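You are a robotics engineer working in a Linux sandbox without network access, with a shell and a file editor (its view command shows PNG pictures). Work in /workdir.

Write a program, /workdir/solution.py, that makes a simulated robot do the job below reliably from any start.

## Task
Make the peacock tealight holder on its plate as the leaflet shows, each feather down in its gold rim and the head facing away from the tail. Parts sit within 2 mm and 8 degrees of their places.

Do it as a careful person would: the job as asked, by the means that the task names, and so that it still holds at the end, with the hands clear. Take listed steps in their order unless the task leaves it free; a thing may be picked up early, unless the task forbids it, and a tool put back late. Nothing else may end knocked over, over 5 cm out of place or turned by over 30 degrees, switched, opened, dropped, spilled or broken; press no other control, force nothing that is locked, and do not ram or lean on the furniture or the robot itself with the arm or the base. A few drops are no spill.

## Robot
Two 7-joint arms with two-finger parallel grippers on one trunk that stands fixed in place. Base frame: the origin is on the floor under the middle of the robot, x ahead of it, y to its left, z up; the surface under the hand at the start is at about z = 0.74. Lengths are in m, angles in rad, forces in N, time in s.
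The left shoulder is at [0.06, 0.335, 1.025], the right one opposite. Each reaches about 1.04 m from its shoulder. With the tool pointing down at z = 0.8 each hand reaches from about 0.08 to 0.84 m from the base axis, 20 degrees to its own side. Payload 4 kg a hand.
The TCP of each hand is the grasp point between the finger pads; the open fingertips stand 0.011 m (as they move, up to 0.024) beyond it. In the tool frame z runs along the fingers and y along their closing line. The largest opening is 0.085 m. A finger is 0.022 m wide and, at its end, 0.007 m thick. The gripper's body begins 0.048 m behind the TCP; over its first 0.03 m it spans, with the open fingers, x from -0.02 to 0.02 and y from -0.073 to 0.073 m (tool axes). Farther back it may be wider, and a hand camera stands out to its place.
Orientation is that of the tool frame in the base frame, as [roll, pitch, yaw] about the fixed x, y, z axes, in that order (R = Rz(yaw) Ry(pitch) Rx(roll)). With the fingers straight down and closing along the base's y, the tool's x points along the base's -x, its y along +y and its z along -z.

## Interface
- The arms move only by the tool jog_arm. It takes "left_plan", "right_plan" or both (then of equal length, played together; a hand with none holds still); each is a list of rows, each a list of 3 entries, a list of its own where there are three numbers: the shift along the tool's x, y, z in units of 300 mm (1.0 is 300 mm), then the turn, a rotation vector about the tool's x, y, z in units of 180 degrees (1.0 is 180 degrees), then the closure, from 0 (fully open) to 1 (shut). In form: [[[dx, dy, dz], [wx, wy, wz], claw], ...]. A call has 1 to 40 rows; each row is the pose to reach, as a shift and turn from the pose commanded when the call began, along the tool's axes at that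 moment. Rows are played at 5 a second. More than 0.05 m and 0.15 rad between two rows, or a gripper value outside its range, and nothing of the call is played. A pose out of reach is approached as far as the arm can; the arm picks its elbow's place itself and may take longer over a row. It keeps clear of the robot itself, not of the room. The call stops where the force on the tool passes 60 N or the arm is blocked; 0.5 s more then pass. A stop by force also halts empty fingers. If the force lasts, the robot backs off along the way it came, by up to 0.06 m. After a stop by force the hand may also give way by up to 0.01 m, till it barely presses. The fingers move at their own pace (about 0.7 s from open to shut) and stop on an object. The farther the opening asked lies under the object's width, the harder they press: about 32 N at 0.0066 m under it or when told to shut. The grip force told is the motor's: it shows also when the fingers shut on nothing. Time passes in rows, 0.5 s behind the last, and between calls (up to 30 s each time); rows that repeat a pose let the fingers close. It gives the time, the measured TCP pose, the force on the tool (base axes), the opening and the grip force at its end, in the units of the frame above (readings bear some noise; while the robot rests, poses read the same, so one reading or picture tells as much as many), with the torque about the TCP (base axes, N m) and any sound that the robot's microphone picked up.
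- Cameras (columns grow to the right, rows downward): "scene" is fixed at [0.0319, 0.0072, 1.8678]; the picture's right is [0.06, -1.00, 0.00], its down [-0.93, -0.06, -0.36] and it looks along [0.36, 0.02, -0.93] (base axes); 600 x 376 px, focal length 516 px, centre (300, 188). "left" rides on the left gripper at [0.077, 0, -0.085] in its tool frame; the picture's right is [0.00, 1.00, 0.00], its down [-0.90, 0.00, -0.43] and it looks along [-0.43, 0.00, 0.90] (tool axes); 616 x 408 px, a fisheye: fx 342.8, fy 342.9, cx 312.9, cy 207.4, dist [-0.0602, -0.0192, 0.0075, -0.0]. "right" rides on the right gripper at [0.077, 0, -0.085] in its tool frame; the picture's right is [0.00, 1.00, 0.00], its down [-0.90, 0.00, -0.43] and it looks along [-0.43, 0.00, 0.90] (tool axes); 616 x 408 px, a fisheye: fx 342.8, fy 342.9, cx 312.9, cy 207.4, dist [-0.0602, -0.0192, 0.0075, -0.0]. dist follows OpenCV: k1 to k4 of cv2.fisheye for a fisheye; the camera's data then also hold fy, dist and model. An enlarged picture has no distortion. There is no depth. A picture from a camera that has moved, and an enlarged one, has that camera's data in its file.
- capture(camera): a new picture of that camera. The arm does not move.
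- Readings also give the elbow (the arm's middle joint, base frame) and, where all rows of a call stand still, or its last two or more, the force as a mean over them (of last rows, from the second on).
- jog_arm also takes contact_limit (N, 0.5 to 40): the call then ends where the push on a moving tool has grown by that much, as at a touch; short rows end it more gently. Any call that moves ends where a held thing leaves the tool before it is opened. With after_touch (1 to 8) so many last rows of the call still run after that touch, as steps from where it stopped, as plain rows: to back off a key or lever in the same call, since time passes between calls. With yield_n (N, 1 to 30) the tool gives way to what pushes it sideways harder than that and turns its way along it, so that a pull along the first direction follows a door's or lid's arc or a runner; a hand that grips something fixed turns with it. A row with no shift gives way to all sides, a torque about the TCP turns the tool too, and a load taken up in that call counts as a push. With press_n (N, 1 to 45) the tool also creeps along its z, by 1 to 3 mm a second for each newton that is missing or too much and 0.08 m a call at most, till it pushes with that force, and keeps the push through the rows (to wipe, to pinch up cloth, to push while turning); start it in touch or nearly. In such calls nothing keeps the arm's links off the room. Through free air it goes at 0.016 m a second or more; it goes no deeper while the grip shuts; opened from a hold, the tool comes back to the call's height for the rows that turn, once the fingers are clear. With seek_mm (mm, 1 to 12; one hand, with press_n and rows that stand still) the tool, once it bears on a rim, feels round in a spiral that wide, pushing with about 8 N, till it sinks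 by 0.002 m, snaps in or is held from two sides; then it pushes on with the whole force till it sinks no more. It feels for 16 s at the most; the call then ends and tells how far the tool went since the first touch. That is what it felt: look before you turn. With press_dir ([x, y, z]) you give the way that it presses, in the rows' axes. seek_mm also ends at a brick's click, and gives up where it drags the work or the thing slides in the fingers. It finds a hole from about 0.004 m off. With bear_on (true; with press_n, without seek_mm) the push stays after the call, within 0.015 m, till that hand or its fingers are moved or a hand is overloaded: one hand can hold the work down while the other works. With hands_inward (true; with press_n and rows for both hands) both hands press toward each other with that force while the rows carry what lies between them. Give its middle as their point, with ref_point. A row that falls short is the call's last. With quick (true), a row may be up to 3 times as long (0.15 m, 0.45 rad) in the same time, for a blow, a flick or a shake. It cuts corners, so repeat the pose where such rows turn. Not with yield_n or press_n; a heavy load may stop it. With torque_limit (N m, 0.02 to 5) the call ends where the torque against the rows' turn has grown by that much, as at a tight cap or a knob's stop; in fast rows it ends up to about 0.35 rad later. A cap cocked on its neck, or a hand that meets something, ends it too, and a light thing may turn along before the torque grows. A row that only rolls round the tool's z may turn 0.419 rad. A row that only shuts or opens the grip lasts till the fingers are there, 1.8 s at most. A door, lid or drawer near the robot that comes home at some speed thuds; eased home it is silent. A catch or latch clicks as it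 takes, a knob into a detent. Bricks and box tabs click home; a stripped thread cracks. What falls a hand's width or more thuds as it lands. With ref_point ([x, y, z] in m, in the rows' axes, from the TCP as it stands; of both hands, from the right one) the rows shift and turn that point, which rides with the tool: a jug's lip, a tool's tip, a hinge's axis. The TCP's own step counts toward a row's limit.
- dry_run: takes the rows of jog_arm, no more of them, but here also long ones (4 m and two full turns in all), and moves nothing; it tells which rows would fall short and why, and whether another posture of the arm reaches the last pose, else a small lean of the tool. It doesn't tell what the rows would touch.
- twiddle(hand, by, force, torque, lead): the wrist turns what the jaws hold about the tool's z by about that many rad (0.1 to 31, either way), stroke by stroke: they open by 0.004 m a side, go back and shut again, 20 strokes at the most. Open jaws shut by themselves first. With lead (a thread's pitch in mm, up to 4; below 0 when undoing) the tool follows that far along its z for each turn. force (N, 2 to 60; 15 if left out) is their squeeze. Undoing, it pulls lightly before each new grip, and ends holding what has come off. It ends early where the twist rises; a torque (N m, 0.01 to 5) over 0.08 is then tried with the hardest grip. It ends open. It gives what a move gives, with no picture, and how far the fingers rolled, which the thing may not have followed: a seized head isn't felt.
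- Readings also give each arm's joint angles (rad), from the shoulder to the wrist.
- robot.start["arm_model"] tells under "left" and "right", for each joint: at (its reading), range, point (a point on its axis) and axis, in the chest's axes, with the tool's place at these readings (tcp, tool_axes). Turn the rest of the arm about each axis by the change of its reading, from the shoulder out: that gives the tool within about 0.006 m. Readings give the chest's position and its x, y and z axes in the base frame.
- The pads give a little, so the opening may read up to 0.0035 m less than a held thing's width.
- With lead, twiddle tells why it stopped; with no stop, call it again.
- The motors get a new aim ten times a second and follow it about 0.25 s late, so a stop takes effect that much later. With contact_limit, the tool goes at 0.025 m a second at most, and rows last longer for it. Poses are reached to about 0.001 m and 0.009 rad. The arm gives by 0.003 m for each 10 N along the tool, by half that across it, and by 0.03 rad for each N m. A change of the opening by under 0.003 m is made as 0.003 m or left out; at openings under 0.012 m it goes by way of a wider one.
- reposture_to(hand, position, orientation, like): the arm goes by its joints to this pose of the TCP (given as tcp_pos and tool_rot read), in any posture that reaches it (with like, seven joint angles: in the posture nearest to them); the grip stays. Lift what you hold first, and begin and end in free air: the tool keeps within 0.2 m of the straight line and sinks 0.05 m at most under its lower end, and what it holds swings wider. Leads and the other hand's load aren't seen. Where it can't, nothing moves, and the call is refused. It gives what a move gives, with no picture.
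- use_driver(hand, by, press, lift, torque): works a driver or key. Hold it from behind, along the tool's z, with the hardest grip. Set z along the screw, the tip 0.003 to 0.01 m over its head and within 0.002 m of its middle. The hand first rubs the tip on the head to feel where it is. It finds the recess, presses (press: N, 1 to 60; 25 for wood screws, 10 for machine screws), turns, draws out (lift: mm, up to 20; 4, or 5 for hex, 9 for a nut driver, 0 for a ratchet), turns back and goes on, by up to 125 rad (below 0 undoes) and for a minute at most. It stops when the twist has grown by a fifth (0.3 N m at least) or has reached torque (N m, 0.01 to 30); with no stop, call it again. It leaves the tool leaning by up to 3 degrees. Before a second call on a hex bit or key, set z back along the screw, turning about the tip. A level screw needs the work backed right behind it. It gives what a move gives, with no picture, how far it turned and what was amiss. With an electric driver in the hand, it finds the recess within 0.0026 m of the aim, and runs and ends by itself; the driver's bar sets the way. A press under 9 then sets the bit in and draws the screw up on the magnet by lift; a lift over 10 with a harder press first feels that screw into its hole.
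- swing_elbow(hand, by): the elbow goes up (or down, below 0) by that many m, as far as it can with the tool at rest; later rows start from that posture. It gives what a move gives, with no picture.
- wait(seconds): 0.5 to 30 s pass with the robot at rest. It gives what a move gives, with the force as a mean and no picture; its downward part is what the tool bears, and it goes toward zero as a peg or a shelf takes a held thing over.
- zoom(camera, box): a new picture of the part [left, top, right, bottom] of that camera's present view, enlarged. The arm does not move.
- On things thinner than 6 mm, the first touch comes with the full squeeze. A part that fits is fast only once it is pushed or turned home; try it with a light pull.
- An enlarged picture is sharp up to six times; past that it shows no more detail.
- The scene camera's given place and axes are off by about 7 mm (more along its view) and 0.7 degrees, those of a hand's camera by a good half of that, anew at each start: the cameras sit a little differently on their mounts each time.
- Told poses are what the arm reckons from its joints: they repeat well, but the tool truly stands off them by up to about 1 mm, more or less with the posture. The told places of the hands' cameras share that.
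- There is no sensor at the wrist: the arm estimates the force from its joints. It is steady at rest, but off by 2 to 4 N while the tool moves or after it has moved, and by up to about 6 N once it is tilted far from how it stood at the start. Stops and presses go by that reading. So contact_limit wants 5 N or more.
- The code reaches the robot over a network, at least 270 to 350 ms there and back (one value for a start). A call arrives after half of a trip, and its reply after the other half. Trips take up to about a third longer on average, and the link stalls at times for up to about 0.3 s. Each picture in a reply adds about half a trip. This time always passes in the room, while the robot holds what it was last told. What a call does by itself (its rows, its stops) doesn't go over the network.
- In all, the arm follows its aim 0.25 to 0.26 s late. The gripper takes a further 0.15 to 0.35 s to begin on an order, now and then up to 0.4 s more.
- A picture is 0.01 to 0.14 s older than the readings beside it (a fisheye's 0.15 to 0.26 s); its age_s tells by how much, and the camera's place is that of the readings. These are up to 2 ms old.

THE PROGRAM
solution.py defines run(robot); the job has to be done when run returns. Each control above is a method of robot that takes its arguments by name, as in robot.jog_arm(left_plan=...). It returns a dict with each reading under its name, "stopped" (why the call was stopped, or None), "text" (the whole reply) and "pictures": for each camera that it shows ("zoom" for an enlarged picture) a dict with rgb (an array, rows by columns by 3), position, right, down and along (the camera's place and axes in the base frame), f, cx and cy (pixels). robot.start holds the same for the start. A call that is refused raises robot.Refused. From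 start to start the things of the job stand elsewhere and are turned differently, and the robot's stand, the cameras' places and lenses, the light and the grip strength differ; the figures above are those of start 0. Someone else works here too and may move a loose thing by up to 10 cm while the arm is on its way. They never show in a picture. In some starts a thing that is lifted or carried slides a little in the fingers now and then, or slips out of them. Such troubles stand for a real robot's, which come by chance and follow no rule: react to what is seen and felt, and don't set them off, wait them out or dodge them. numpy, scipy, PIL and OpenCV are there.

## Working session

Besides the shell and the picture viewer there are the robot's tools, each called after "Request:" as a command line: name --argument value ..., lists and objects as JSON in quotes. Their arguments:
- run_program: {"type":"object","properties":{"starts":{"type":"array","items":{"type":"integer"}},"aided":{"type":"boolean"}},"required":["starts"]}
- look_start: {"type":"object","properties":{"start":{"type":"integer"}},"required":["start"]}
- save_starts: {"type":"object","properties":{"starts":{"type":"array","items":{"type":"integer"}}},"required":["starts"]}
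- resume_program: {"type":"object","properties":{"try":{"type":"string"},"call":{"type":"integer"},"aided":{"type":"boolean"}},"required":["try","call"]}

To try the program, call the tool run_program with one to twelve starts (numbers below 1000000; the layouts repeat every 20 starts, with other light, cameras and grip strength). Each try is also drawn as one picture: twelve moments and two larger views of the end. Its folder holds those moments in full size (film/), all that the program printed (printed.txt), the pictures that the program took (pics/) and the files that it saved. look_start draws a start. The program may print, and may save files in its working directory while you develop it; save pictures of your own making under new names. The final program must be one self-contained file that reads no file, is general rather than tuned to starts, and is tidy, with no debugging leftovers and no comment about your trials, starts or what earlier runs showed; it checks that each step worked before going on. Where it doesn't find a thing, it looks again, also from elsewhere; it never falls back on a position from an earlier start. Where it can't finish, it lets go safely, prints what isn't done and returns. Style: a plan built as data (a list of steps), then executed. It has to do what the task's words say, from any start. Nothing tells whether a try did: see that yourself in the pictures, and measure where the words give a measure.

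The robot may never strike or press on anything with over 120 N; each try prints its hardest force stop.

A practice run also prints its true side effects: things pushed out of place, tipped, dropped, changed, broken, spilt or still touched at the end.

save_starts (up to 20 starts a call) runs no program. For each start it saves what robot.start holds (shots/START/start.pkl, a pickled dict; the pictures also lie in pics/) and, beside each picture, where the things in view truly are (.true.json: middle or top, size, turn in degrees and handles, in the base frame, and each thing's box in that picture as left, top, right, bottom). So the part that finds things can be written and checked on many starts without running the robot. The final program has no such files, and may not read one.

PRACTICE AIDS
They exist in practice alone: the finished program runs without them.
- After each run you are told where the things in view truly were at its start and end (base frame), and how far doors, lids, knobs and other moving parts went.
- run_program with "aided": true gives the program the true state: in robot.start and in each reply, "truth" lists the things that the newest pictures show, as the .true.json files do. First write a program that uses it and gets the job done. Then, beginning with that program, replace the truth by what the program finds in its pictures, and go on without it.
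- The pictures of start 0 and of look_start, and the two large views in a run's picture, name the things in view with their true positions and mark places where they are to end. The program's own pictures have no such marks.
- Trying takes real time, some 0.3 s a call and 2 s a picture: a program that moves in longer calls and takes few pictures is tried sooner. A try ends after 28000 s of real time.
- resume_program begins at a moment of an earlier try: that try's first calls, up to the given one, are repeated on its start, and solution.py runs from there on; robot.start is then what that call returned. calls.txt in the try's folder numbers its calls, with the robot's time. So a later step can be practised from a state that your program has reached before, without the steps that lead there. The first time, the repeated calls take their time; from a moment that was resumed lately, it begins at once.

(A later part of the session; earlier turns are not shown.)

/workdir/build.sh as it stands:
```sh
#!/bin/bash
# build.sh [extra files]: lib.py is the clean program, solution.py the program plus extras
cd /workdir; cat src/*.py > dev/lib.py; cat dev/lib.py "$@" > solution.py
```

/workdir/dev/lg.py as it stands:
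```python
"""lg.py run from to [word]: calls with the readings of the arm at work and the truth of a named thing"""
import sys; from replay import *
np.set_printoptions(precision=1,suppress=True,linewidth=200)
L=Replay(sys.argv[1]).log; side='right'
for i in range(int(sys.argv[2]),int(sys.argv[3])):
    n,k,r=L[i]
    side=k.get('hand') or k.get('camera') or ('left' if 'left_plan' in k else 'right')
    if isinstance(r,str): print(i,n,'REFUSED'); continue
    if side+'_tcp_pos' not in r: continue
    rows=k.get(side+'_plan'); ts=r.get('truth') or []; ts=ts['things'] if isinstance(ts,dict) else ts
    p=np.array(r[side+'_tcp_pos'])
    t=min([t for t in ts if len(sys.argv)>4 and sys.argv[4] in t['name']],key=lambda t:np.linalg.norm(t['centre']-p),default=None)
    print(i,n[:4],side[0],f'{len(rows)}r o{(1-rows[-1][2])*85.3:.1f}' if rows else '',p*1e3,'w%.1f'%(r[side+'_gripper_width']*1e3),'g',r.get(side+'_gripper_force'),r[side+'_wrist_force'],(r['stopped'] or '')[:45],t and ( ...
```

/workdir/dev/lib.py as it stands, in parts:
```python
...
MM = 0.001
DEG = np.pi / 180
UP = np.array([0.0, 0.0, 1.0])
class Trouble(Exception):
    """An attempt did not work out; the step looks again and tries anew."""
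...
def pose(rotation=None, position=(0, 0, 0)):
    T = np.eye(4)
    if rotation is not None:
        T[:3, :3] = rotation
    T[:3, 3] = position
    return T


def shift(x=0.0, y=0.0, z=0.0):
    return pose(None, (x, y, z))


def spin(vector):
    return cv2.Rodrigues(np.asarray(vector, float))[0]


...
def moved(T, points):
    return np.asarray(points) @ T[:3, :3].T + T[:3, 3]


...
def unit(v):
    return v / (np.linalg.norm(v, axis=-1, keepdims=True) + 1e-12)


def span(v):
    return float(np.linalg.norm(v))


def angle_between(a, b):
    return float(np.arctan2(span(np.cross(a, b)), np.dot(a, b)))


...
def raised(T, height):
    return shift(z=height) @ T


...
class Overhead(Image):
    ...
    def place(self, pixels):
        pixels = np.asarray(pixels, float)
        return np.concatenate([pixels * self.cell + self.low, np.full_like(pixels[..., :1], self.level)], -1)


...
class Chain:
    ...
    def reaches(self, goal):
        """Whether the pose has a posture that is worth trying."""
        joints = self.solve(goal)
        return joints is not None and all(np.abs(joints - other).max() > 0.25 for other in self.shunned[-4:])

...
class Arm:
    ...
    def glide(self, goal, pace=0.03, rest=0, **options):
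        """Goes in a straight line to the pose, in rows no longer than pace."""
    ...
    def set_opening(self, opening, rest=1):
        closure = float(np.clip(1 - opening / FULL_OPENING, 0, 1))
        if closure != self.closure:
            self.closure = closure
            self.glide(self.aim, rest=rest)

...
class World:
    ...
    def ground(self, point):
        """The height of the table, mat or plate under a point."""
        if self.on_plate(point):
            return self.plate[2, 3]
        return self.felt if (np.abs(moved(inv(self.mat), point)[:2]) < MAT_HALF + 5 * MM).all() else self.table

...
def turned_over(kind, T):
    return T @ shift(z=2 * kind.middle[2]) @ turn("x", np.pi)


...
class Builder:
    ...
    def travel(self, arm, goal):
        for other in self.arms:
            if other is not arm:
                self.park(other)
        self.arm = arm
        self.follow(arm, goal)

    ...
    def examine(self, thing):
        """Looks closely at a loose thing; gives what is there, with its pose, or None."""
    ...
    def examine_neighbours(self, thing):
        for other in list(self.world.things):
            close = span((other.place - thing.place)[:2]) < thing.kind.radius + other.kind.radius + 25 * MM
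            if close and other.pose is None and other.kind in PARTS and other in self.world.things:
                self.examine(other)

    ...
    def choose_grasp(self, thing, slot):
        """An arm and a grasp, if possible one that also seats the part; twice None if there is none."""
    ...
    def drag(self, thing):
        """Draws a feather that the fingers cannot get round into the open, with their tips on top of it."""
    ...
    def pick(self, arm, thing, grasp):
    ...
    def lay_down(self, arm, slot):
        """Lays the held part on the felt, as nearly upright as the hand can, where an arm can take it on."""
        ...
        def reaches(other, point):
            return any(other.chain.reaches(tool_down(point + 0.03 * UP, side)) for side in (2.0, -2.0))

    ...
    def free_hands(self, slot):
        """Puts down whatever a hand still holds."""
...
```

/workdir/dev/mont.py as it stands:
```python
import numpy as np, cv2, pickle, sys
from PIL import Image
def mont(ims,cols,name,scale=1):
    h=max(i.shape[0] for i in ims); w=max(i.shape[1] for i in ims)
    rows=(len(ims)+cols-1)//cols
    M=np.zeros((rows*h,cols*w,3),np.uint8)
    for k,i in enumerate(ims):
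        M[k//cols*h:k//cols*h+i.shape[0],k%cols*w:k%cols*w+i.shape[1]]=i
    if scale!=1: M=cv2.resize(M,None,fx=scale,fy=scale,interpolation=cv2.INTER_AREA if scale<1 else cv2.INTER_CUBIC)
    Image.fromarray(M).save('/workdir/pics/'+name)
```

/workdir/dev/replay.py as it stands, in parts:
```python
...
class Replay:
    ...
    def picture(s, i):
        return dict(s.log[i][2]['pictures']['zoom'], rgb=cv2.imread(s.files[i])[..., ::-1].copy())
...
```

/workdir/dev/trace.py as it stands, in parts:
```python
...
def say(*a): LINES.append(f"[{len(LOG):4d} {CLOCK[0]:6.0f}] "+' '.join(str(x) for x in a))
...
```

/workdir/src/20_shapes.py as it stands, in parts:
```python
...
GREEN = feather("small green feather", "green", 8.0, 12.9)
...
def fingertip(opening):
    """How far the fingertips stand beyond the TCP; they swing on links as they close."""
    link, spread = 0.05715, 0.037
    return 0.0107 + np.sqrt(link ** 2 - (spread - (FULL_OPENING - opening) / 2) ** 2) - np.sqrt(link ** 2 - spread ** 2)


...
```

```bash
cd /workdir/dev && python lg.py 024_start3 99 110 green | cut -c1-200; python lg.py 024_start3 123 134 green | cut -c1-200; python lg.py 024_start11 128 138 green | cut -c1-200; python - <<'E'
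from rec import *
from mont import mont
ims=[]
for run,a,b in (('024_start3',102,108),('024_start3',126,132),('024_start11',131,137)):
    R=Replay(run)
    for i in range(a,b):
        if i in R.files:
            im=R.picture(i)['rgb']; im=np.clip(255*(im/255.)**(1/1.5),0,255).astype(np.uint8); ims.append(cv2.resize(im,(400,400)))
mont(ims,3,'m.png')
E
```

```text
99 repo r  [ 569.3 -247.2  811.2] w11.2 g 26.3 [-1.1, 3.0, -2.5]  (array([ 562., -260.,  790.]), 56, -3.0)
100 jog_ r 5r o3.5 [ 569.2 -247.   789.4] w11.2 g 26.0 [-0.1, 3.8, -1.3]  (array([ 561., -260.,  768.]), 56, -3.0)
101 jog_ r 6r o3.5 [ 569.  -246.9  781.2] w11.2 g 26.4 [-1.4, 5.2, -2.0]  (array([ 561., -260.,  760.]), 56, -3.0)
103 jog_ r 2r o16.5 [ 569.  -246.9  781.4] w16.0 g 0.1 [-1.5, 5.2, -2.1]  (array([ 561., -262.,  757.]), 90, -16.0)
105 jog_ r 6r o16.5 [ 575.5 -226.   781.3] w16.0 g 0.0 [-1.6, 3.5, -1.5]  (array([ 561., -262.,  757.]), 90, -16.0)
107 jog_ r 3r o16.5 [ 580.2 -212.5  802.5] w16.0 g 0.0 [1.0, 3.1, -2.4]  (array([ 561., -262.,  757.]), 90, -16.0)
108 repo r  [ 565.2 -210.1  859.7] w16.0 g 0.0 [0.8, 0.2, -0.1]  (array([ 561., -262.,  757.]), 90, -16.0)
109 jog_ r 2r o85.3 [ 565.2 -210.3  859.3] w85.2 g 0.1 [1.3, -0.1, -0.6]  (array([ 561., -262.,  757.]), 90, -16.0)
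123 repo r  [ 568.2 -246.1  812. ] w11.2 g 26.9 [0.3, 0.3, -0.4]  (array([ 559., -259.,  790.]), 59, -2.0)
124 jog_ r 5r o3.5 [ 568.3 -246.2  789.6] w11.2 g 26.9 [-0.5, 3.1, -0.5]  (array([ 559., -259.,  768.]), 59, -2.0)
125 jog_ r 6r o3.5 [ 568.3 -246.4  781.8] w11.2 g 26.6 [-0.7, 3.7, -3.1]  (array([ 559., -259.,  760.]), 59, -2.0)
127 jog_ r 2r o16.5 [ 568.4 -246.3  781.9] w16.4 g 0.0 [-0.7, 3.8, -3.1]  (array([ 559., -261.,  757.]), 90, -15.0)
129 jog_ r 6r o16.5 [ 574.2 -225.6  781.3] w16.4 g 0.0 [0.9, 3.4, -0.2]  (array([ 559., -261.,  757.]), 90, -15.0)
131 jog_ r 3r o16.5 [ 577.8 -210.9  803. ] w16.4 g 0.0 [1.1, 1.2, -1.2]  (array([ 559., -261.,  757.]), 90, -15.0)
132 jog_ r 1r o16.5 [ 577.7 -211.3  822.4] w16.4 g 0.1 [-1.1, 1.3, -2.4]  (array([ 559., -261.,  757.]), 90, -15.0)
133 repo r  [ 558.6 -309.4  859.6] w16.4 g 0.1 [0.0, 3.1, -3.5]  (array([ 559., -261.,  757.]), 90, -15.0)
128 jog_ r 1r o3.5 [ 447.8 -247.4  811.2] w11.2 g 23.1 [0.3, 2.1, -1.0]  (array([ 458., -258.,  790.]), 58, 71.0)
129 jog_ r 5r o3.5 [ 447.9 -247.8  790. ] w11.2 g 22.9 [1.0, 2.0, 1.1]  (array([ 458., -258.,  768.]), 58, 71.0)
130 jog_ r 6r o3.5 [ 448.  -247.6  781.3] w11.2 g 23.2 [-0.3, 1.7, 0.4]  (array([ 458., -258.,  760.]), 58, 71.0)
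132 jog_ r 2r o16.5 [ 448.1 -247.6  781.7] w16.4 g 0.0 [-0.3, 1.7, 0.4]  (array([ 460., -259.,  757.]), 90, 57.0)
134 jog_ r 6r o16.5 [ 429.5 -235.   781.7] w16.4 g 0.0 [-0.2, 2.3, -1.1]  (array([ 450., -252.,  757.]), 0, 81.0)
136 jog_ r 3r o16.5 [ 417.6 -227.9  803. ] w16.4 g 0.0 [-0.4, 1.6, 0.1]  (array([ 450., -252.,  757.]), 0, 81.0)
137 repo r  [ 504.7 -274.8  859.3] w16.4 g 0.1 [0.0, 0.4, 0.1]  (array([ 450., -252.,  757.]), 0, 81.0)
```

View /workdir/pics/m.png

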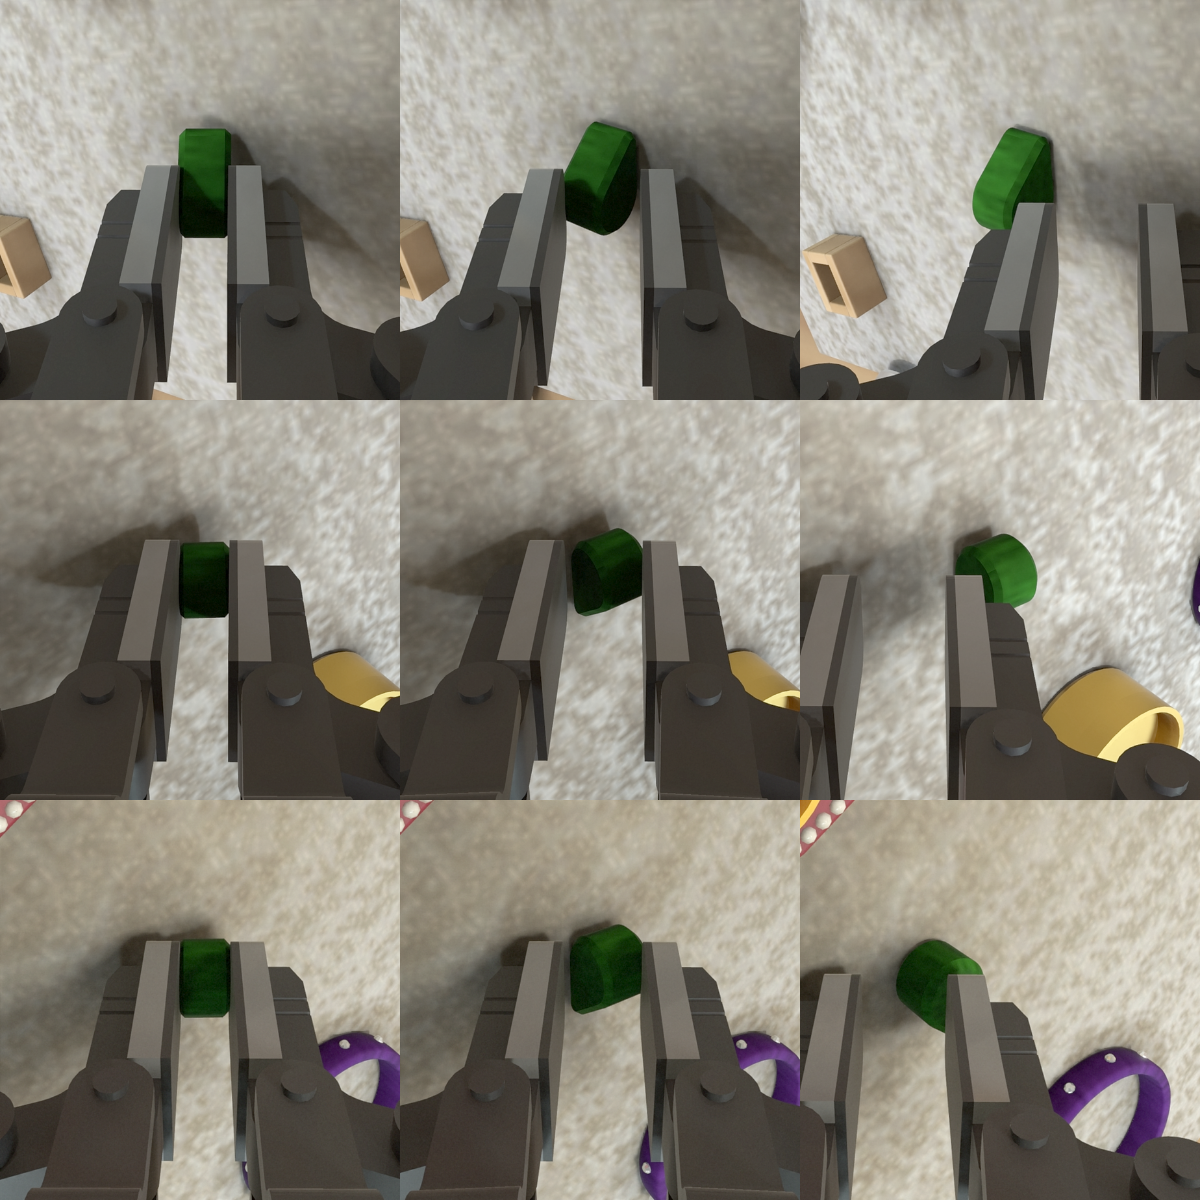

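```bash
cd /workdir && cat > dev/exp5.py <<'E'


def topple(b, arm, t, lam, h, sigma, inner):
    w, kind = b.world, t.kind
    n = unit(t.pose[:3, 2] * (1, 1, 0)); ground = w.ground(t.place)
    face = moved(t.pose, (1 * MM, 0, 12.3 * MM)); face[2] = ground + h * MM
    W = 0.034 if inner else 0.003
    for side in (1, -1):
        y = side * n
        R = np.c_[np.cross(y, -UP), y, -UP]
        R = spin(np.cross(UP, -n) * lam * DEG) @ R
        edge = np.array([0, side * W / 2 if inner else -side * (W / 2 + 7.5 * MM), fingertip(W)])
        T = pose(R, face + n * 2.5 * MM - R @ edge)
        if arm.chain.reaches(T) and arm.chain.reaches(raised(T, 0.03)): break
    else: raise Trouble('no reach')
    b.travel(arm, raised(T, 0.03)); arm.set_opening(W)
    arm.glide(T, pace=0.005, rest=1)
    arm.glide(shift(*(-n + UP * sigma) * 0.008) @ arm.aim, pace=0.002)
    arm.glide(shift(*-n * 0.008) @ arm.aim, pace=0.002)
    arm.glide(raised(arm.aim, 0.03), pace=0.01)
    t.place = t.place - n * 0.011; t.pose = None
VARIANTS = [(0, 13.5, 0, True), (0, 13.5, 0, False), (0, 11.5, 0, True), (0, 11.5, 0, False), (0, 10.5, 0.45, True), (20, 13.5, 0, True)]
def execute(b, plan):
    w = b.world; slot = plan[0]
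    t = max([t for t in w.things if t.kind is GREEN], key=lambda t: (t.place[2] > 0.75, t.sightings))
    k = 0
    for n in range(60):
        try:
            r = b.examine(t)
            if r is None: t = min([q for q in w.things if q.kind is GREEN], key=lambda q: span(q.place - t.place)); continue
            t = r; tilt = angle_between(t.pose[:3, 2], UP) / DEG
            say('EXP tilt', round(tilt), t.place * 1000)
            if k >= 12: break
            if 60 < tilt < 120:
                v = VARIANTS[k % len(VARIANTS)]; k += 1; say('EXP variant', v)
                topple(b, b.arm, t, *v); continue
            b.examine_neighbours(t)
            if tilt < 60: t.pose = turned_over(GREEN, t.pose)
            arm, grasp = b.choose_grasp(t, slot)
            if grasp is None: b.drag(t); continue
            b.pick(arm, t, grasp); b.lay_down(arm, slot); t = w.things[-1]
        except Trouble as e:
            say('EXP trouble', e); b.free_hands(slot)
E
./build.sh dev/trace.py dev/exp5.py
```

```text
(no output)
```

Request:
run_program --starts '[2,3,6]' --aided true

```text
start 2: the program ran to its end; ended at 1506 s after 577 calls; force stops 0; side effects: none; picture: runs/025_start2/film.png
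truly, at the start (base frame, m): peacock plate middle [0.513, -0.025, 0.772], turned -90.0 degrees; purple silk bangle middle [0.354, -0.208, 0.756], turned 90.0 degrees; gold silk bangle middle [0.354, -0.325, 0.756], turned 33.0 degrees; purple silk bangle middle [0.495, -0.315, 0.756], turned -90.0 degrees; candle cup middle [0.507, -0.235, 0.761], turned 178.0 degrees; tealight middle [0.57, -0.241, 0.759], turned -122.0 degrees; peacock head middle [0.553, -0.388, 0.78], turned 57.0 degrees; large teal feather middle [0.594, 0.154, 0.757], turned -17.0 degrees; large blue feather middle [0.616, 0.224, 0.757], turned -74.0 degrees; large teal feather middle [0.507, 0.275, 0.757], turned -103.0 degrees; large blue feather middle [0.673, 0.278, 0.746], turned 62.0 degrees; large teal feather middle [0.426, 0.273, 0.757], turned -118.0 degrees; large blue feather middle [0.401, 0.369, 0.746], turned -141.0 degrees; large teal feather middle [0.453, 0.203, 0.757], turned 91.0 degrees; small green feather middle [0.336, 0.017, 0.746], turned -102.0 degrees; small green feather middle [0.354, -0.044, 0.757], turned -116.0 degrees
truly, at the end (base frame, m): peacock plate middle [0.522, -0.018, 0.772], turned -86.0 degrees; purple silk bangle middle [0.354, -0.208, 0.756], turned 90.0 degrees; gold silk bangle middle [0.354, -0.325, 0.756], turned 33.0 degrees; purple silk bangle middle [0.495, -0.315, 0.756], turned -90.0 degrees; candle cup middle [0.509, -0.235, 0.761], turned 179.0 degrees; tealight middle [0.57, -0.241, 0.759], turned -122.0 degrees; peacock head middle [0.553, -0.388, 0.78], turned 57.0 degrees; large teal feather middle [0.594, 0.154, 0.757], turned -17.0 degrees; large blue feather middle [0.616, 0.224, 0.757], turned -74.0 degrees; large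 teal feather middle [0.507, 0.275, 0.757], turned -103.0 degrees; large blue feather middle [0.673, 0.278, 0.746], turned 62.0 degrees; large teal feather middle [0.426, 0.273, 0.757], turned -118.0 degrees; large blue feather middle [0.401, 0.369, 0.746], turned -141.0 degrees; large teal feather middle [0.453, 0.203, 0.757], turned 91.0 degrees; small green feather middle [0.336, 0.017, 0.746], turned -102.0 degrees; small green feather middle [0.427, -0.155, 0.757], turned -111.0 degrees
Not done: small green feather in inner rim 1; small green feather in inner rim 2; small green feather in inner rim 3; small green feather in inner rim 4; small green feather in inner rim 5; large teal feather in outer rim 1; large teal feather in outer rim 3; large teal feather in outer rim 5; large teal feather in outer rim 7; large blue feather in outer rim 2; large blue feather in outer rim 4; large blue feather in outer rim 6; purple bangle number 1 on the post; gold bangle number 2 on the post; purple bangle number 3 on the post; candle cup in the post; tealight in the cup; peacock head in its socket
calls 577 sim 1506 cpu 58 real 891

start 3: the program ran to its end; ended at 1337 s after 548 calls; force stops 0; side effects: none; picture: runs/025_start3/film.png
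truly, at the start (base frame, m): peacock plate middle [0.513, -0.075, 0.772], turned -90.0 degrees; purple silk bangle middle [0.382, -0.299, 0.756], turned 29.0 degrees; gold silk bangle middle [0.374, -0.408, 0.756], turned 34.0 degrees; purple silk bangle middle [0.495, -0.365, 0.756], turned -90.0 degrees; candle cup middle [0.48, -0.282, 0.761], turned -123.0 degrees; tealight middle [0.652, -0.355, 0.755], turned -32.0 degrees; peacock head middle [0.546, -0.459, 0.78], turned 104.0 degrees; large teal feather middle [0.617, 0.123, 0.757], turned 0.0 degrees; large blue feather middle [0.553, 0.166, 0.757], turned -78.0 degrees; large teal feather middle [0.376, 0.3, 0.746], turned -51.0 degrees; large blue feather middle [0.376, -0.1, 0.757], turned 87.0 degrees; large teal feather middle [0.586, 0.311, 0.746], turned -13.0 degrees; large blue feather middle [0.505, 0.319, 0.746], turned 134.0 degrees; large teal feather middle [0.352, 0.146, 0.757], turned 48.0 degrees; small green feather middle [0.322, 0.019, 0.746], turned -102.0 degrees; small green feather middle [0.415, 0.169, 0.757], turned -107.0 degrees
truly, at the end (base frame, m): peacock plate middle [0.513, -0.075, 0.772], turned -90.0 degrees; purple silk bangle middle [0.382, -0.299, 0.756], turned 29.0 degrees; gold silk bangle middle [0.374, -0.408, 0.756], turned 34.0 degrees; purple silk bangle middle [0.495, -0.365, 0.756], turned -90.0 degrees; candle cup middle [0.48, -0.282, 0.761], turned -123.0 degrees; tealight middle [0.652, -0.355, 0.755], turned -32.0 degrees; peacock head middle [0.546, -0.459, 0.78], turned 104.0 degrees; large teal feather middle [0.617, 0.123, 0.757], turned 0.0 degrees; large blue feather middle [0.553, 0.166, 0.757], turned -78.0 degrees; large teal feather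 middle [0.376, 0.3, 0.746], turned -51.0 degrees; large blue feather middle [0.376, -0.1, 0.757], turned 87.0 degrees; large teal feather middle [0.586, 0.311, 0.746], turned -13.0 degrees; large blue feather middle [0.505, 0.319, 0.746], turned 134.0 degrees; large teal feather middle [0.352, 0.146, 0.757], turned 48.0 degrees; small green feather middle [0.322, 0.019, 0.746], turned -102.0 degrees; small green feather middle [0.415, 0.169, 0.757], turned -107.0 degrees
Not done: small green feather in inner rim 1; small green feather in inner rim 2; small green feather in inner rim 3; small green feather in inner rim 4; small green feather in inner rim 5; large teal feather in outer rim 1; large teal feather in outer rim 3; large teal feather in outer rim 5; large teal feather in outer rim 7; large blue feather in outer rim 2; large blue feather in outer rim 4; large blue feather in outer rim 6; purple bangle number 1 on the post; gold bangle number 2 on the post; purple bangle number 3 on the post; candle cup in the post; tealight in the cup; peacock head in its socket
calls 548 sim 1337 cpu 56 real 824

start 6: the program ran to its end; ended at 1623 s after 674 calls; force stops 0; side effects: none; picture: runs/025_start6/film.png
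truly, at the start (base frame, m): peacock plate middle [0.513, 0.025, 0.772], turned -90.0 degrees; purple silk bangle middle [0.343, -0.12, 0.754], turned -176.0 degrees; gold silk bangle middle [0.344, -0.29, 0.755], turned -27.0 degrees; purple silk bangle middle [0.48, -0.301, 0.756], turned -180.0 degrees; candle cup middle [0.492, -0.152, 0.761], turned 81.0 degrees; tealight middle [0.591, -0.143, 0.759], turned 84.0 degrees; peacock head middle [0.588, -0.24, 0.791], turned 6.0 degrees; large teal feather middle [0.747, 0.251, 0.746], turned 46.0 degrees; large blue feather middle [0.622, 0.21, 0.757], turned -50.0 degrees; large teal feather middle [0.404, 0.409, 0.746], turned 30.0 degrees; large blue feather middle [0.618, 0.373, 0.757], turned -117.0 degrees; large teal feather middle [0.494, 0.325, 0.757], turned -121.0 degrees; large blue feather middle [0.437, 0.281, 0.757], turned 41.0 degrees; large teal feather middle [0.437, 0.193, 0.757], turned 172.0 degrees; small green feather middle [0.628, 0.324, 0.757], turned 85.0 degrees; small green feather middle [0.534, 0.225, 0.757], turned 167.0 degrees
truly, at the end (base frame, m): peacock plate middle [0.513, 0.025, 0.772], turned -90.0 degrees; purple silk bangle middle [0.342, -0.12, 0.754], turned -176.0 degrees; gold silk bangle middle [0.344, -0.29, 0.755], turned -27.0 degrees; purple silk bangle middle [0.48, -0.301, 0.756], turned -180.0 degrees; candle cup middle [0.512, -0.156, 0.761], turned 82.0 degrees; tealight middle [0.591, -0.143, 0.759], turned 84.0 degrees; peacock head middle [0.588, -0.24, 0.791], turned 6.0 degrees; large teal feather middle [0.747, 0.251, 0.746], turned 46.0 degrees; large blue feather middle [0.622, 0.21, 0.757], turned -50.0 degrees; large teal feather middle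 [0.404, 0.409, 0.746], turned 30.0 degrees; large blue feather middle [0.618, 0.373, 0.757], turned -117.0 degrees; large teal feather middle [0.494, 0.325, 0.757], turned -121.0 degrees; large blue feather middle [0.437, 0.281, 0.757], turned 41.0 degrees; large teal feather middle [0.437, 0.193, 0.757], turned 172.0 degrees; small green feather middle [0.628, 0.324, 0.757], turned 85.0 degrees; small green feather middle [0.534, 0.225, 0.757], turned 167.0 degrees
Not done: small green feather in inner rim 1; small green feather in inner rim 2; small green feather in inner rim 3; small green feather in inner rim 4; small green feather in inner rim 5; large teal feather in outer rim 1; large teal feather in outer rim 3; large teal feather in outer rim 5; large teal feather in outer rim 7; large blue feather in outer rim 2; large blue feather in outer rim 4; large blue feather in outer rim 6; purple bangle number 1 on the post; gold bangle number 2 on the post; purple bangle number 3 on the post; candle cup in the post; tealight in the cup; peacock head in its socket
calls 674 sim 1623 cpu 67 real 991
```

```bash
cd /workdir; ls runs | tail -20; grep EXP runs/025_start*/trace.txt; cat dev/exp5.py
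```

```text
020_start16
020_start6
020_start9
021_start16
022_start0
023_start11
023_start12
023_start16
023_start4
023_start7
023_start9
024_start11
024_start16
024_start2
024_start3
024_start5
024_start9
025_start2
025_start3
025_start6
runs/025_start2/trace.txt:[  48    186] EXP tilt 0 [355.  -44.  755.8]
runs/025_start2/trace.txt:[  74    265] EXP tilt 90 [ 434.2 -246.9  756.1]
runs/025_start2/trace.txt:[  74    265] EXP variant (0, 13.5, 0, True)
runs/025_start2/trace.txt:[  86    290] EXP tilt 0 [ 444.4 -253.9  755.8]
runs/025_start2/trace.txt:[ 113    350] EXP tilt 177 [ 408.1 -133.2  755.7]
runs/025_start2/trace.txt:[ 135    409] EXP tilt 0 [ 406.8 -134.5  755.7]
runs/025_start2/trace.txt:[ 157    469] EXP tilt 91 [ 415.8 -152.   756.1]
runs/025_start2/trace.txt:[ 157    469] EXP variant (0, 13.5, 0, False)
runs/025_start2/trace.txt:[ 169    501] EXP tilt 0 [ 427.3 -157.5  755.7]
runs/025_start2/trace.txt:[ 175    524] EXP trouble the small green feather is no longer where it was
runs/025_start2/trace.txt:[ 183    536] EXP tilt 37 [ 400.4 -110.8  757. ]
runs/025_start2/trace.txt:[ 207    589] EXP tilt 90 [ 417.1 -147.2  756.8]
runs/025_start2/trace.txt:[ 207    589] EXP variant (0, 11.5, 0, True)
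runs/025_start2/trace.txt:[ 219    621] EXP tilt 0 [ 426.1 -156.8  756. ]
runs/025_start2/trace.txt:[ 246    687] EXP tilt 91 [ 431.7 -208.3  755.9]
runs/025_start2/trace.txt:[ 246    687] EXP variant (0, 11.5, 0, False)
runs/025_start2/trace.txt:[ 258    722] EXP tilt 0 [ 436.2 -219.8  756.2]
runs/025_start2/trace.txt:[ 262    745] EXP trouble the right arm was stopped on its way: stopped (right hand): the arm was blocked (upper arm on something outside); the commanded pose is now the measured one
runs/025_start2/trace.txt:[ 268    756] EXP tilt 0 [ 436.5 -219.2  755.6]
runs/025_start2/trace.txt:[ 293    811] EXP tilt 92 [ 419.7 -147.5  756.5]
runs/025_start2/trace.txt:[ 293    811] EXP variant (0, 10.5, 0.45, True)
runs/025_start2/trace.txt:[ 305    843] EXP tilt 0 [ 432.2 -152.1  756.4]
runs/025_start2/trace.txt:[ 332    908] EXP tilt 89 [ 423.6 -130.5  755.1]
runs/025_start2/trace.txt:[ 332    908] EXP variant (20, 13.5, 0, True)
runs/025_start2/trace.txt:[ 345    940] EXP tilt 0 [ 436.2 -130.3  756.5]
runs/025_start2/trace.txt:[ 372   1005] EXP tilt 90 [ 441.7 -205.3  760.3]
runs/025_start2/trace.txt:[ 372   1005] EXP variant (0, 13.5, 0, True)
runs/025_start2/trace.txt:[ 384   1036] EXP tilt 0 [ 454.3 -215.7  755.6]
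runs/025_start2/trace.txt:[ 411   1088] EXP tilt 90 [ 426.4 -135.5  755.4]
runs/025_start2/trace.txt:[ 411   1088] EXP variant (0, 13.5, 0, False)
runs/025_start2/trace.txt:[ 423   1121] EXP tilt 0 [ 435.7 -144.   755.8]
runs/025_start2/trace.txt:[ 449   1187] EXP tilt 90 [ 366.4 -129.6  756.6]
runs/025_start2/trace.txt:[ 449   1187] EXP variant (0, 11.5, 0, True)
runs/025_start2/trace.txt:[ 461   1208] EXP tilt 0 [ 378.3 -133.4  755.9]
runs/025_start2/trace.txt:[ 489   1266] EXP tilt 91 [ 416.1 -151.6  756. ]
runs/025_start2/trace.txt:[ 489   1266] EXP variant (0, 11.5, 0, False)
runs/025_start2/trace.txt:[ 501   1298] EXP tilt 0 [ 427.3 -156.9  756. ]
runs/025_start2/trace.txt:[ 526   1360] EXP tilt 91 [ 415.7 -152.5  756.1]
runs/025_start2/trace.txt:[ 526   1360] EXP variant (0, 10.5, 0.45, True)
runs/025_start2/trace.txt:[ 538   1392] EXP tilt 0 [ 427.3 -159.1  755.9]
runs/025_start2/trace.txt:[ 563   1455] EXP tilt 90 [ 419.6 -146.4  755.9]
runs/025_start2/trace.txt:[ 563   1455] EXP variant (20, 13.5, 0, True)
runs/025_start2/trace.txt:[ 575   1488] EXP tilt 0 [ 428.7 -154.8  755.7]
runs/025_start3/trace.txt:[  49    177] EXP tilt 0 [515.7 141.3 756.6]
runs/025_start3/trace.txt:[  81    248] EXP tilt 177 [ 368.8 -172.4  756.7]
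runs/025_start3/trace.txt:[ 107    325] EXP tilt 91 [ 422.5 -213.   756.6]
runs/025_start3/trace.txt:[ 107    325] EXP variant (0, 13.5, 0, True)
runs/025_start3/trace.txt:[ 119    347] EXP tilt 0 [ 409.8 -210.8  756.1]
runs/025_start3/trace.txt:[ 143    403] EXP tilt 89 [ 389.2 -174.2  755.4]
runs/025_start3/trace.txt:[ 143    403] EXP variant (0, 13.5, 0, False)
runs/025_start3/trace.txt:[ 155    435] EXP tilt 0 [ 396.9 -182.8  756.8]
runs/025_start3/trace.txt:[ 176    482] EXP tilt 89 [ 413.6 -227.1  757. ]
runs/025_start3/trace.txt:[ 176    482] EXP variant (0, 11.5, 0, True)
runs/025_start3/trace.txt:[ 188    514] EXP tilt 0 [ 422.2 -235.9  756.1]
runs/025_start3/trace.txt:[ 213    573] EXP tilt 88 [ 423.8 -220.3  761.7]
runs/025_start3/trace.txt:[ 213    573] EXP variant (0, 11.5, 0, False)
runs/025_start3/trace.txt:[ 225    595] EXP tilt 90 [ 427.3 -240.5  756.7]
runs/025_start3/trace.txt:[ 225    595] EXP variant (0, 10.5, 0.45, True)
runs/025_start3/trace.txt:[ 237    616] EXP tilt 0 [ 439.6 -240.3  756.7]
runs/025_start3/trace.txt:[ 266    670] EXP tilt 88 [ 389.2 -174.3  755.5]
runs/025_start3/trace.txt:[ 266    670] EXP variant (20, 13.5, 0, True)
runs/025_start3/trace.txt:[ 278    702] EXP tilt 46 [ 392.5 -179.5  758.5]
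runs/025_start3/trace.txt:[ 303    769] EXP tilt 91 [ 562.5 -258.   755.8]
runs/025_start3/trace.txt:[ 303    769] EXP variant (0, 13.5, 0, True)
runs/025_start3/trace.txt:[ 315    789] EXP tilt 0 [ 570.3 -268.   756.6]
runs/025_start3/trace.txt:[ 340    868] EXP tilt 90 [ 420.3 -218.7  761.6]
runs/025_start3/trace.txt:[ 340    868] EXP variant (0, 13.5, 0, False)
runs/025_start3/trace.txt:[ 352    890] EXP tilt 0 [ 436.2 -224.5  756.7]
runs/025_start3/trace.txt:[ 375    948] EXP tilt 180 [ 406.2 -214.9  756.1]
runs/025_start3/trace.txt:[ 397   1004] EXP tilt 0 [ 404.9 -214.1  756.8]
runs/025_start3/trace.txt:[ 421   1057] EXP tilt 89 [ 557.6 -258.7  756.1]
runs/025_start3/trace.txt:[ 421   1057] EXP variant (0, 11.5, 0, True)
runs/025_start3/trace.txt:[ 433   1078] EXP tilt 0 [ 551.1 -269.4  756.4]
runs/025_start3/trace.txt:[ 458   1138] EXP tilt 90 [403.4  51.6 757.3]
runs/025_start3/trace.txt:[ 458   1138] EXP variant (0, 11.5, 0, False)
runs/025_start3/trace.txt:[ 470   1161] EXP tilt 0 [415.2  56.4 756.3]
runs/025_start3/trace.txt:[ 496   1216] EXP tilt 90 [ 418.3 -220.8  757. ]
runs/025_start3/trace.txt:[ 496   1216] EXP variant (0, 10.5, 0.45, True)
runs/025_start3/trace.txt:[ 508   1248] EXP tilt 0 [ 426.1 -231.4  757. ]
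runs/025_start3/trace.txt:[ 533   1300] EXP tilt 89 [ 556.4 -253.   757.6]
runs/025_start3/trace.txt:[ 533   1300] EXP variant (20, 13.5, 0, True)
runs/025_start3/trace.txt:[ 547   1333] EXP tilt 0 [ 548.6 -262.6  755.7]
runs/025_start6/trace.txt:[  50    177] EXP tilt 0 [365.3  37.  756.6]
runs/025_start6/trace.txt:[  78    238] EXP tilt 179 [ 403.6 -175.3  756.4]
runs/025_start6/trace.txt:[ 102    296] EXP tilt 89 [399.3 107.5 758. ]
runs/025_start6/trace.txt:[ 102    296] EXP variant (0, 13.5, 0, True)
runs/025_start6/trace.txt:[ 114    327] EXP tilt 0 [388.8 101.4 757.1]
runs/025_start6/trace.txt:[ 138    376] EXP tilt 180 [374.2 115.  757.1]
runs/025_start6/trace.txt:[ 165    444] EXP tilt 90 [423.5 -82.3 756.7]
runs/025_start6/trace.txt:[ 165    444] EXP variant (0, 13.5, 0, False)
runs/025_start6/trace.txt:[ 177    466] EXP tilt 0 [412.7 -76.8 756.7]
runs/025_start6/trace.txt:[ 201    521] EXP tilt 91 [ 425.3 -145.4  756.6]
runs/025_start6/trace.txt:[ 201    521] EXP variant (0, 11.5, 0, True)
runs/025_start6/trace.txt:[ 213    553] EXP tilt 0 [ 432.4 -155.7  756.2]
runs/025_start6/trace.txt:[ 217    576] EXP trouble the right arm was stopped on its way: stopped (right hand): the arm was blocked (upper arm on something outside); the commanded pose is now the measured one
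runs/025_start6/trace.txt:[ 223    587] EXP tilt 0 [ 431.9 -155.9  755.4]
runs/025_start6/trace.txt:[ 248    641] EXP tilt 90 [ 422.2 -209.3  756.5]
runs/025_start6/trace.txt:[ 248    641] EXP variant (0, 11.5, 0, False)
runs/025_start6/trace.txt:[ 260    664] EXP tilt 0 [ 424.6 -197.2  756.8]
runs/025_start6/trace.txt:[ 282    718] EXP tilt 90 [ 413.8 -199.1  757. ]
runs/025_start6/trace.txt:[ 282    718] EXP variant (0, 10.5, 0.45, True)
runs/025_start6/trace.txt:[ 294    741] EXP tilt 0 [ 410.9 -186.4  756.9]
runs/025_start6/trace.txt:[ 321    813] EXP tilt 91 [ 418.3 -211.8  756.6]
runs/025_start6/trace.txt:[ 321    813] EXP variant (20, 13.5, 0, True)
runs/025_start6/trace.txt:[ 321    813] EXP trouble no reach
runs/025_start6/trace.txt:[ 326    820] EXP tilt 91 [ 418.  -212.   756.8]
runs/025_start6/trace.txt:[ 326    820] EXP variant (0, 13.5, 0, True)
runs/025_start6/trace.txt:[ 338    840] EXP tilt 0 [ 430.8 -214.   756.3]
runs/025_start6/trace.txt:[ 341    851] EXP trouble no clear way was found for the right arm
runs/025_start6/trace.txt:[ 347    859] EXP tilt 0 [ 432.1 -216.1  756.5]
runs/025_start6/trace.txt:[ 374    913] EXP tilt 90 [ 408.4 -202.5  755.9]
runs/025_start6/trace.txt:[ 374    913] EXP variant (0, 13.5, 0, False)
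runs/025_start6/trace.txt:[ 386    935] EXP tilt 0 [ 400.8 -192.1  756.3]
runs/025_start6/trace.txt:[ 412    996] EXP tilt 90 [ 430.3 -141.7  760.9]
runs/025_start6/trace.txt:[ 412    996] EXP variant (0, 11.5, 0, True)
runs/025_start6/trace.txt:[ 424   1018] EXP tilt 0 [ 446.6 -143.   756.9]
runs/025_start6/trace.txt:[ 455   1091] EXP tilt 180 [ 415.2 -135.8  756.9]
runs/025_start6/trace.txt:[ 479   1151] EXP tilt 89 [ 427.4 -140.2  757.4]
runs/025_start6/trace.txt:[ 479   1151] EXP variant (0, 11.5, 0, False)
runs/025_start6/trace.txt:[ 491   1174] EXP tilt 0 [ 416.6 -137.9  756.3]
runs/025_start6/trace.txt:[ 514   1228] EXP tilt 180 [ 414.3 -138.1  756.5]
runs/025_start6/trace.txt:[ 541   1297] EXP tilt 0 [ 412.8 -139.7  756.7]
runs/025_start6/trace.txt:[ 566   1360] EXP tilt 180 [ 413.1 -138.7  756.5]
runs/025_start6/trace.txt:[ 591   1424] EXP tilt 0 [ 411.8 -138.   756.6]
runs/025_start6/trace.txt:[ 616   1488] EXP tilt 89 [ 429.4 -141.8  756.3]
runs/025_start6/trace.txt:[ 616   1488] EXP variant (0, 10.5, 0.45, True)
runs/025_start6/trace.txt:[ 628   1510] EXP tilt 0 [ 441.1 -145.3  756.6]
runs/025_start6/trace.txt:[ 656   1568] EXP tilt 90 [ 431.3 -139.3  756.3]
runs/025_start6/trace.txt:[ 656   1568] EXP variant (20, 13.5, 0, True)
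runs/025_start6/trace.txt:[ 672   1617] EXP tilt 90 [ 432.  -139.5  756.4]


def topple(b, arm, t, lam, h, sigma, inner):
    w, kind = b.world, t.kind
    n = unit(t.pose[:3, 2] * (1, 1, 0)); ground = w.ground(t.place)
    face = moved(t.pose, (1 * MM, 0, 12.3 * MM)); face[2] = ground + h * MM
    W = 0.034 if inner else 0.003
    for side in (1, -1):
        y = side * n
        R = np.c_[np.cross(y, -UP), y, -UP]
        R = spin(np.cross(UP, -n) * lam * DEG) @ R
        edge = np.array([0, side * W / 2 if inner else -side * (W / 2 + 7.5 * MM), fingertip(W)])
        T = pose(R, face + n * 2.5 * MM - R @ edge)
        if arm.chain.reaches(T) and arm.chain.reaches(raised(T, 0.03)): break
    else: raise Trouble('no reach')
    b.travel(arm, raised(T, 0.03)); arm.set_opening(W)
    arm.glide(T, pace=0.005, rest=1)
    arm.glide(shift(*(-n + UP * sigma) * 0.008) @ arm.aim, pace=0.002)
    arm.glide(shift(*-n * 0.008) @ arm.aim, pace=0.002)
    arm.glide(raised(arm.aim, 0.03), pace=0.01)
    t.place = t.place - n * 0.011; t.pose = None
VARIANTS = [(0, 13.5, 0, True), (0, 13.5, 0, False), (0, 11.5, 0, True), (0, 11.5, 0, False), (0, 10.5, 0.45, True), (20, 13.5, 0, True)]
def execute(b, plan):
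    w = b.world; slot = plan[0]
    t = max([t for t in w.things if t.kind is GREEN], key=lambda t: (t.place[2] > 0.75, t.sightings))
    k = 0
    for n in range(60):
        try:
            r = b.examine(t)
            if r is None: t = min([q for q in w.things if q.kind is GREEN], key=lambda q: span(q.place - t.place)); continue
            t = r; tilt = angle_between(t.pose[:3, 2], UP) / DEG
            say('EXP tilt', round(tilt), t.place * 1000)
            if k >= 12: break
            if 60 < tilt < 120:
                v = VARIANTS[k % len(VARIANTS)]; k += 1; say('EXP variant', v)
                topple(b, b.arm, t, *v); continue
            b.examine_neighbours(t)
            if tilt < 60: t.pose = turned_over(GREEN, t.pose)
            arm, grasp = b.choose_grasp(t, slot)
            if grasp is None: b.drag(t); continue
            b.pick(arm, t, grasp); b.lay_down(arm, slot); t = w.things[-1]
        except Trouble as e:
            say('EXP trouble', e); b.free_hands(slot)
```

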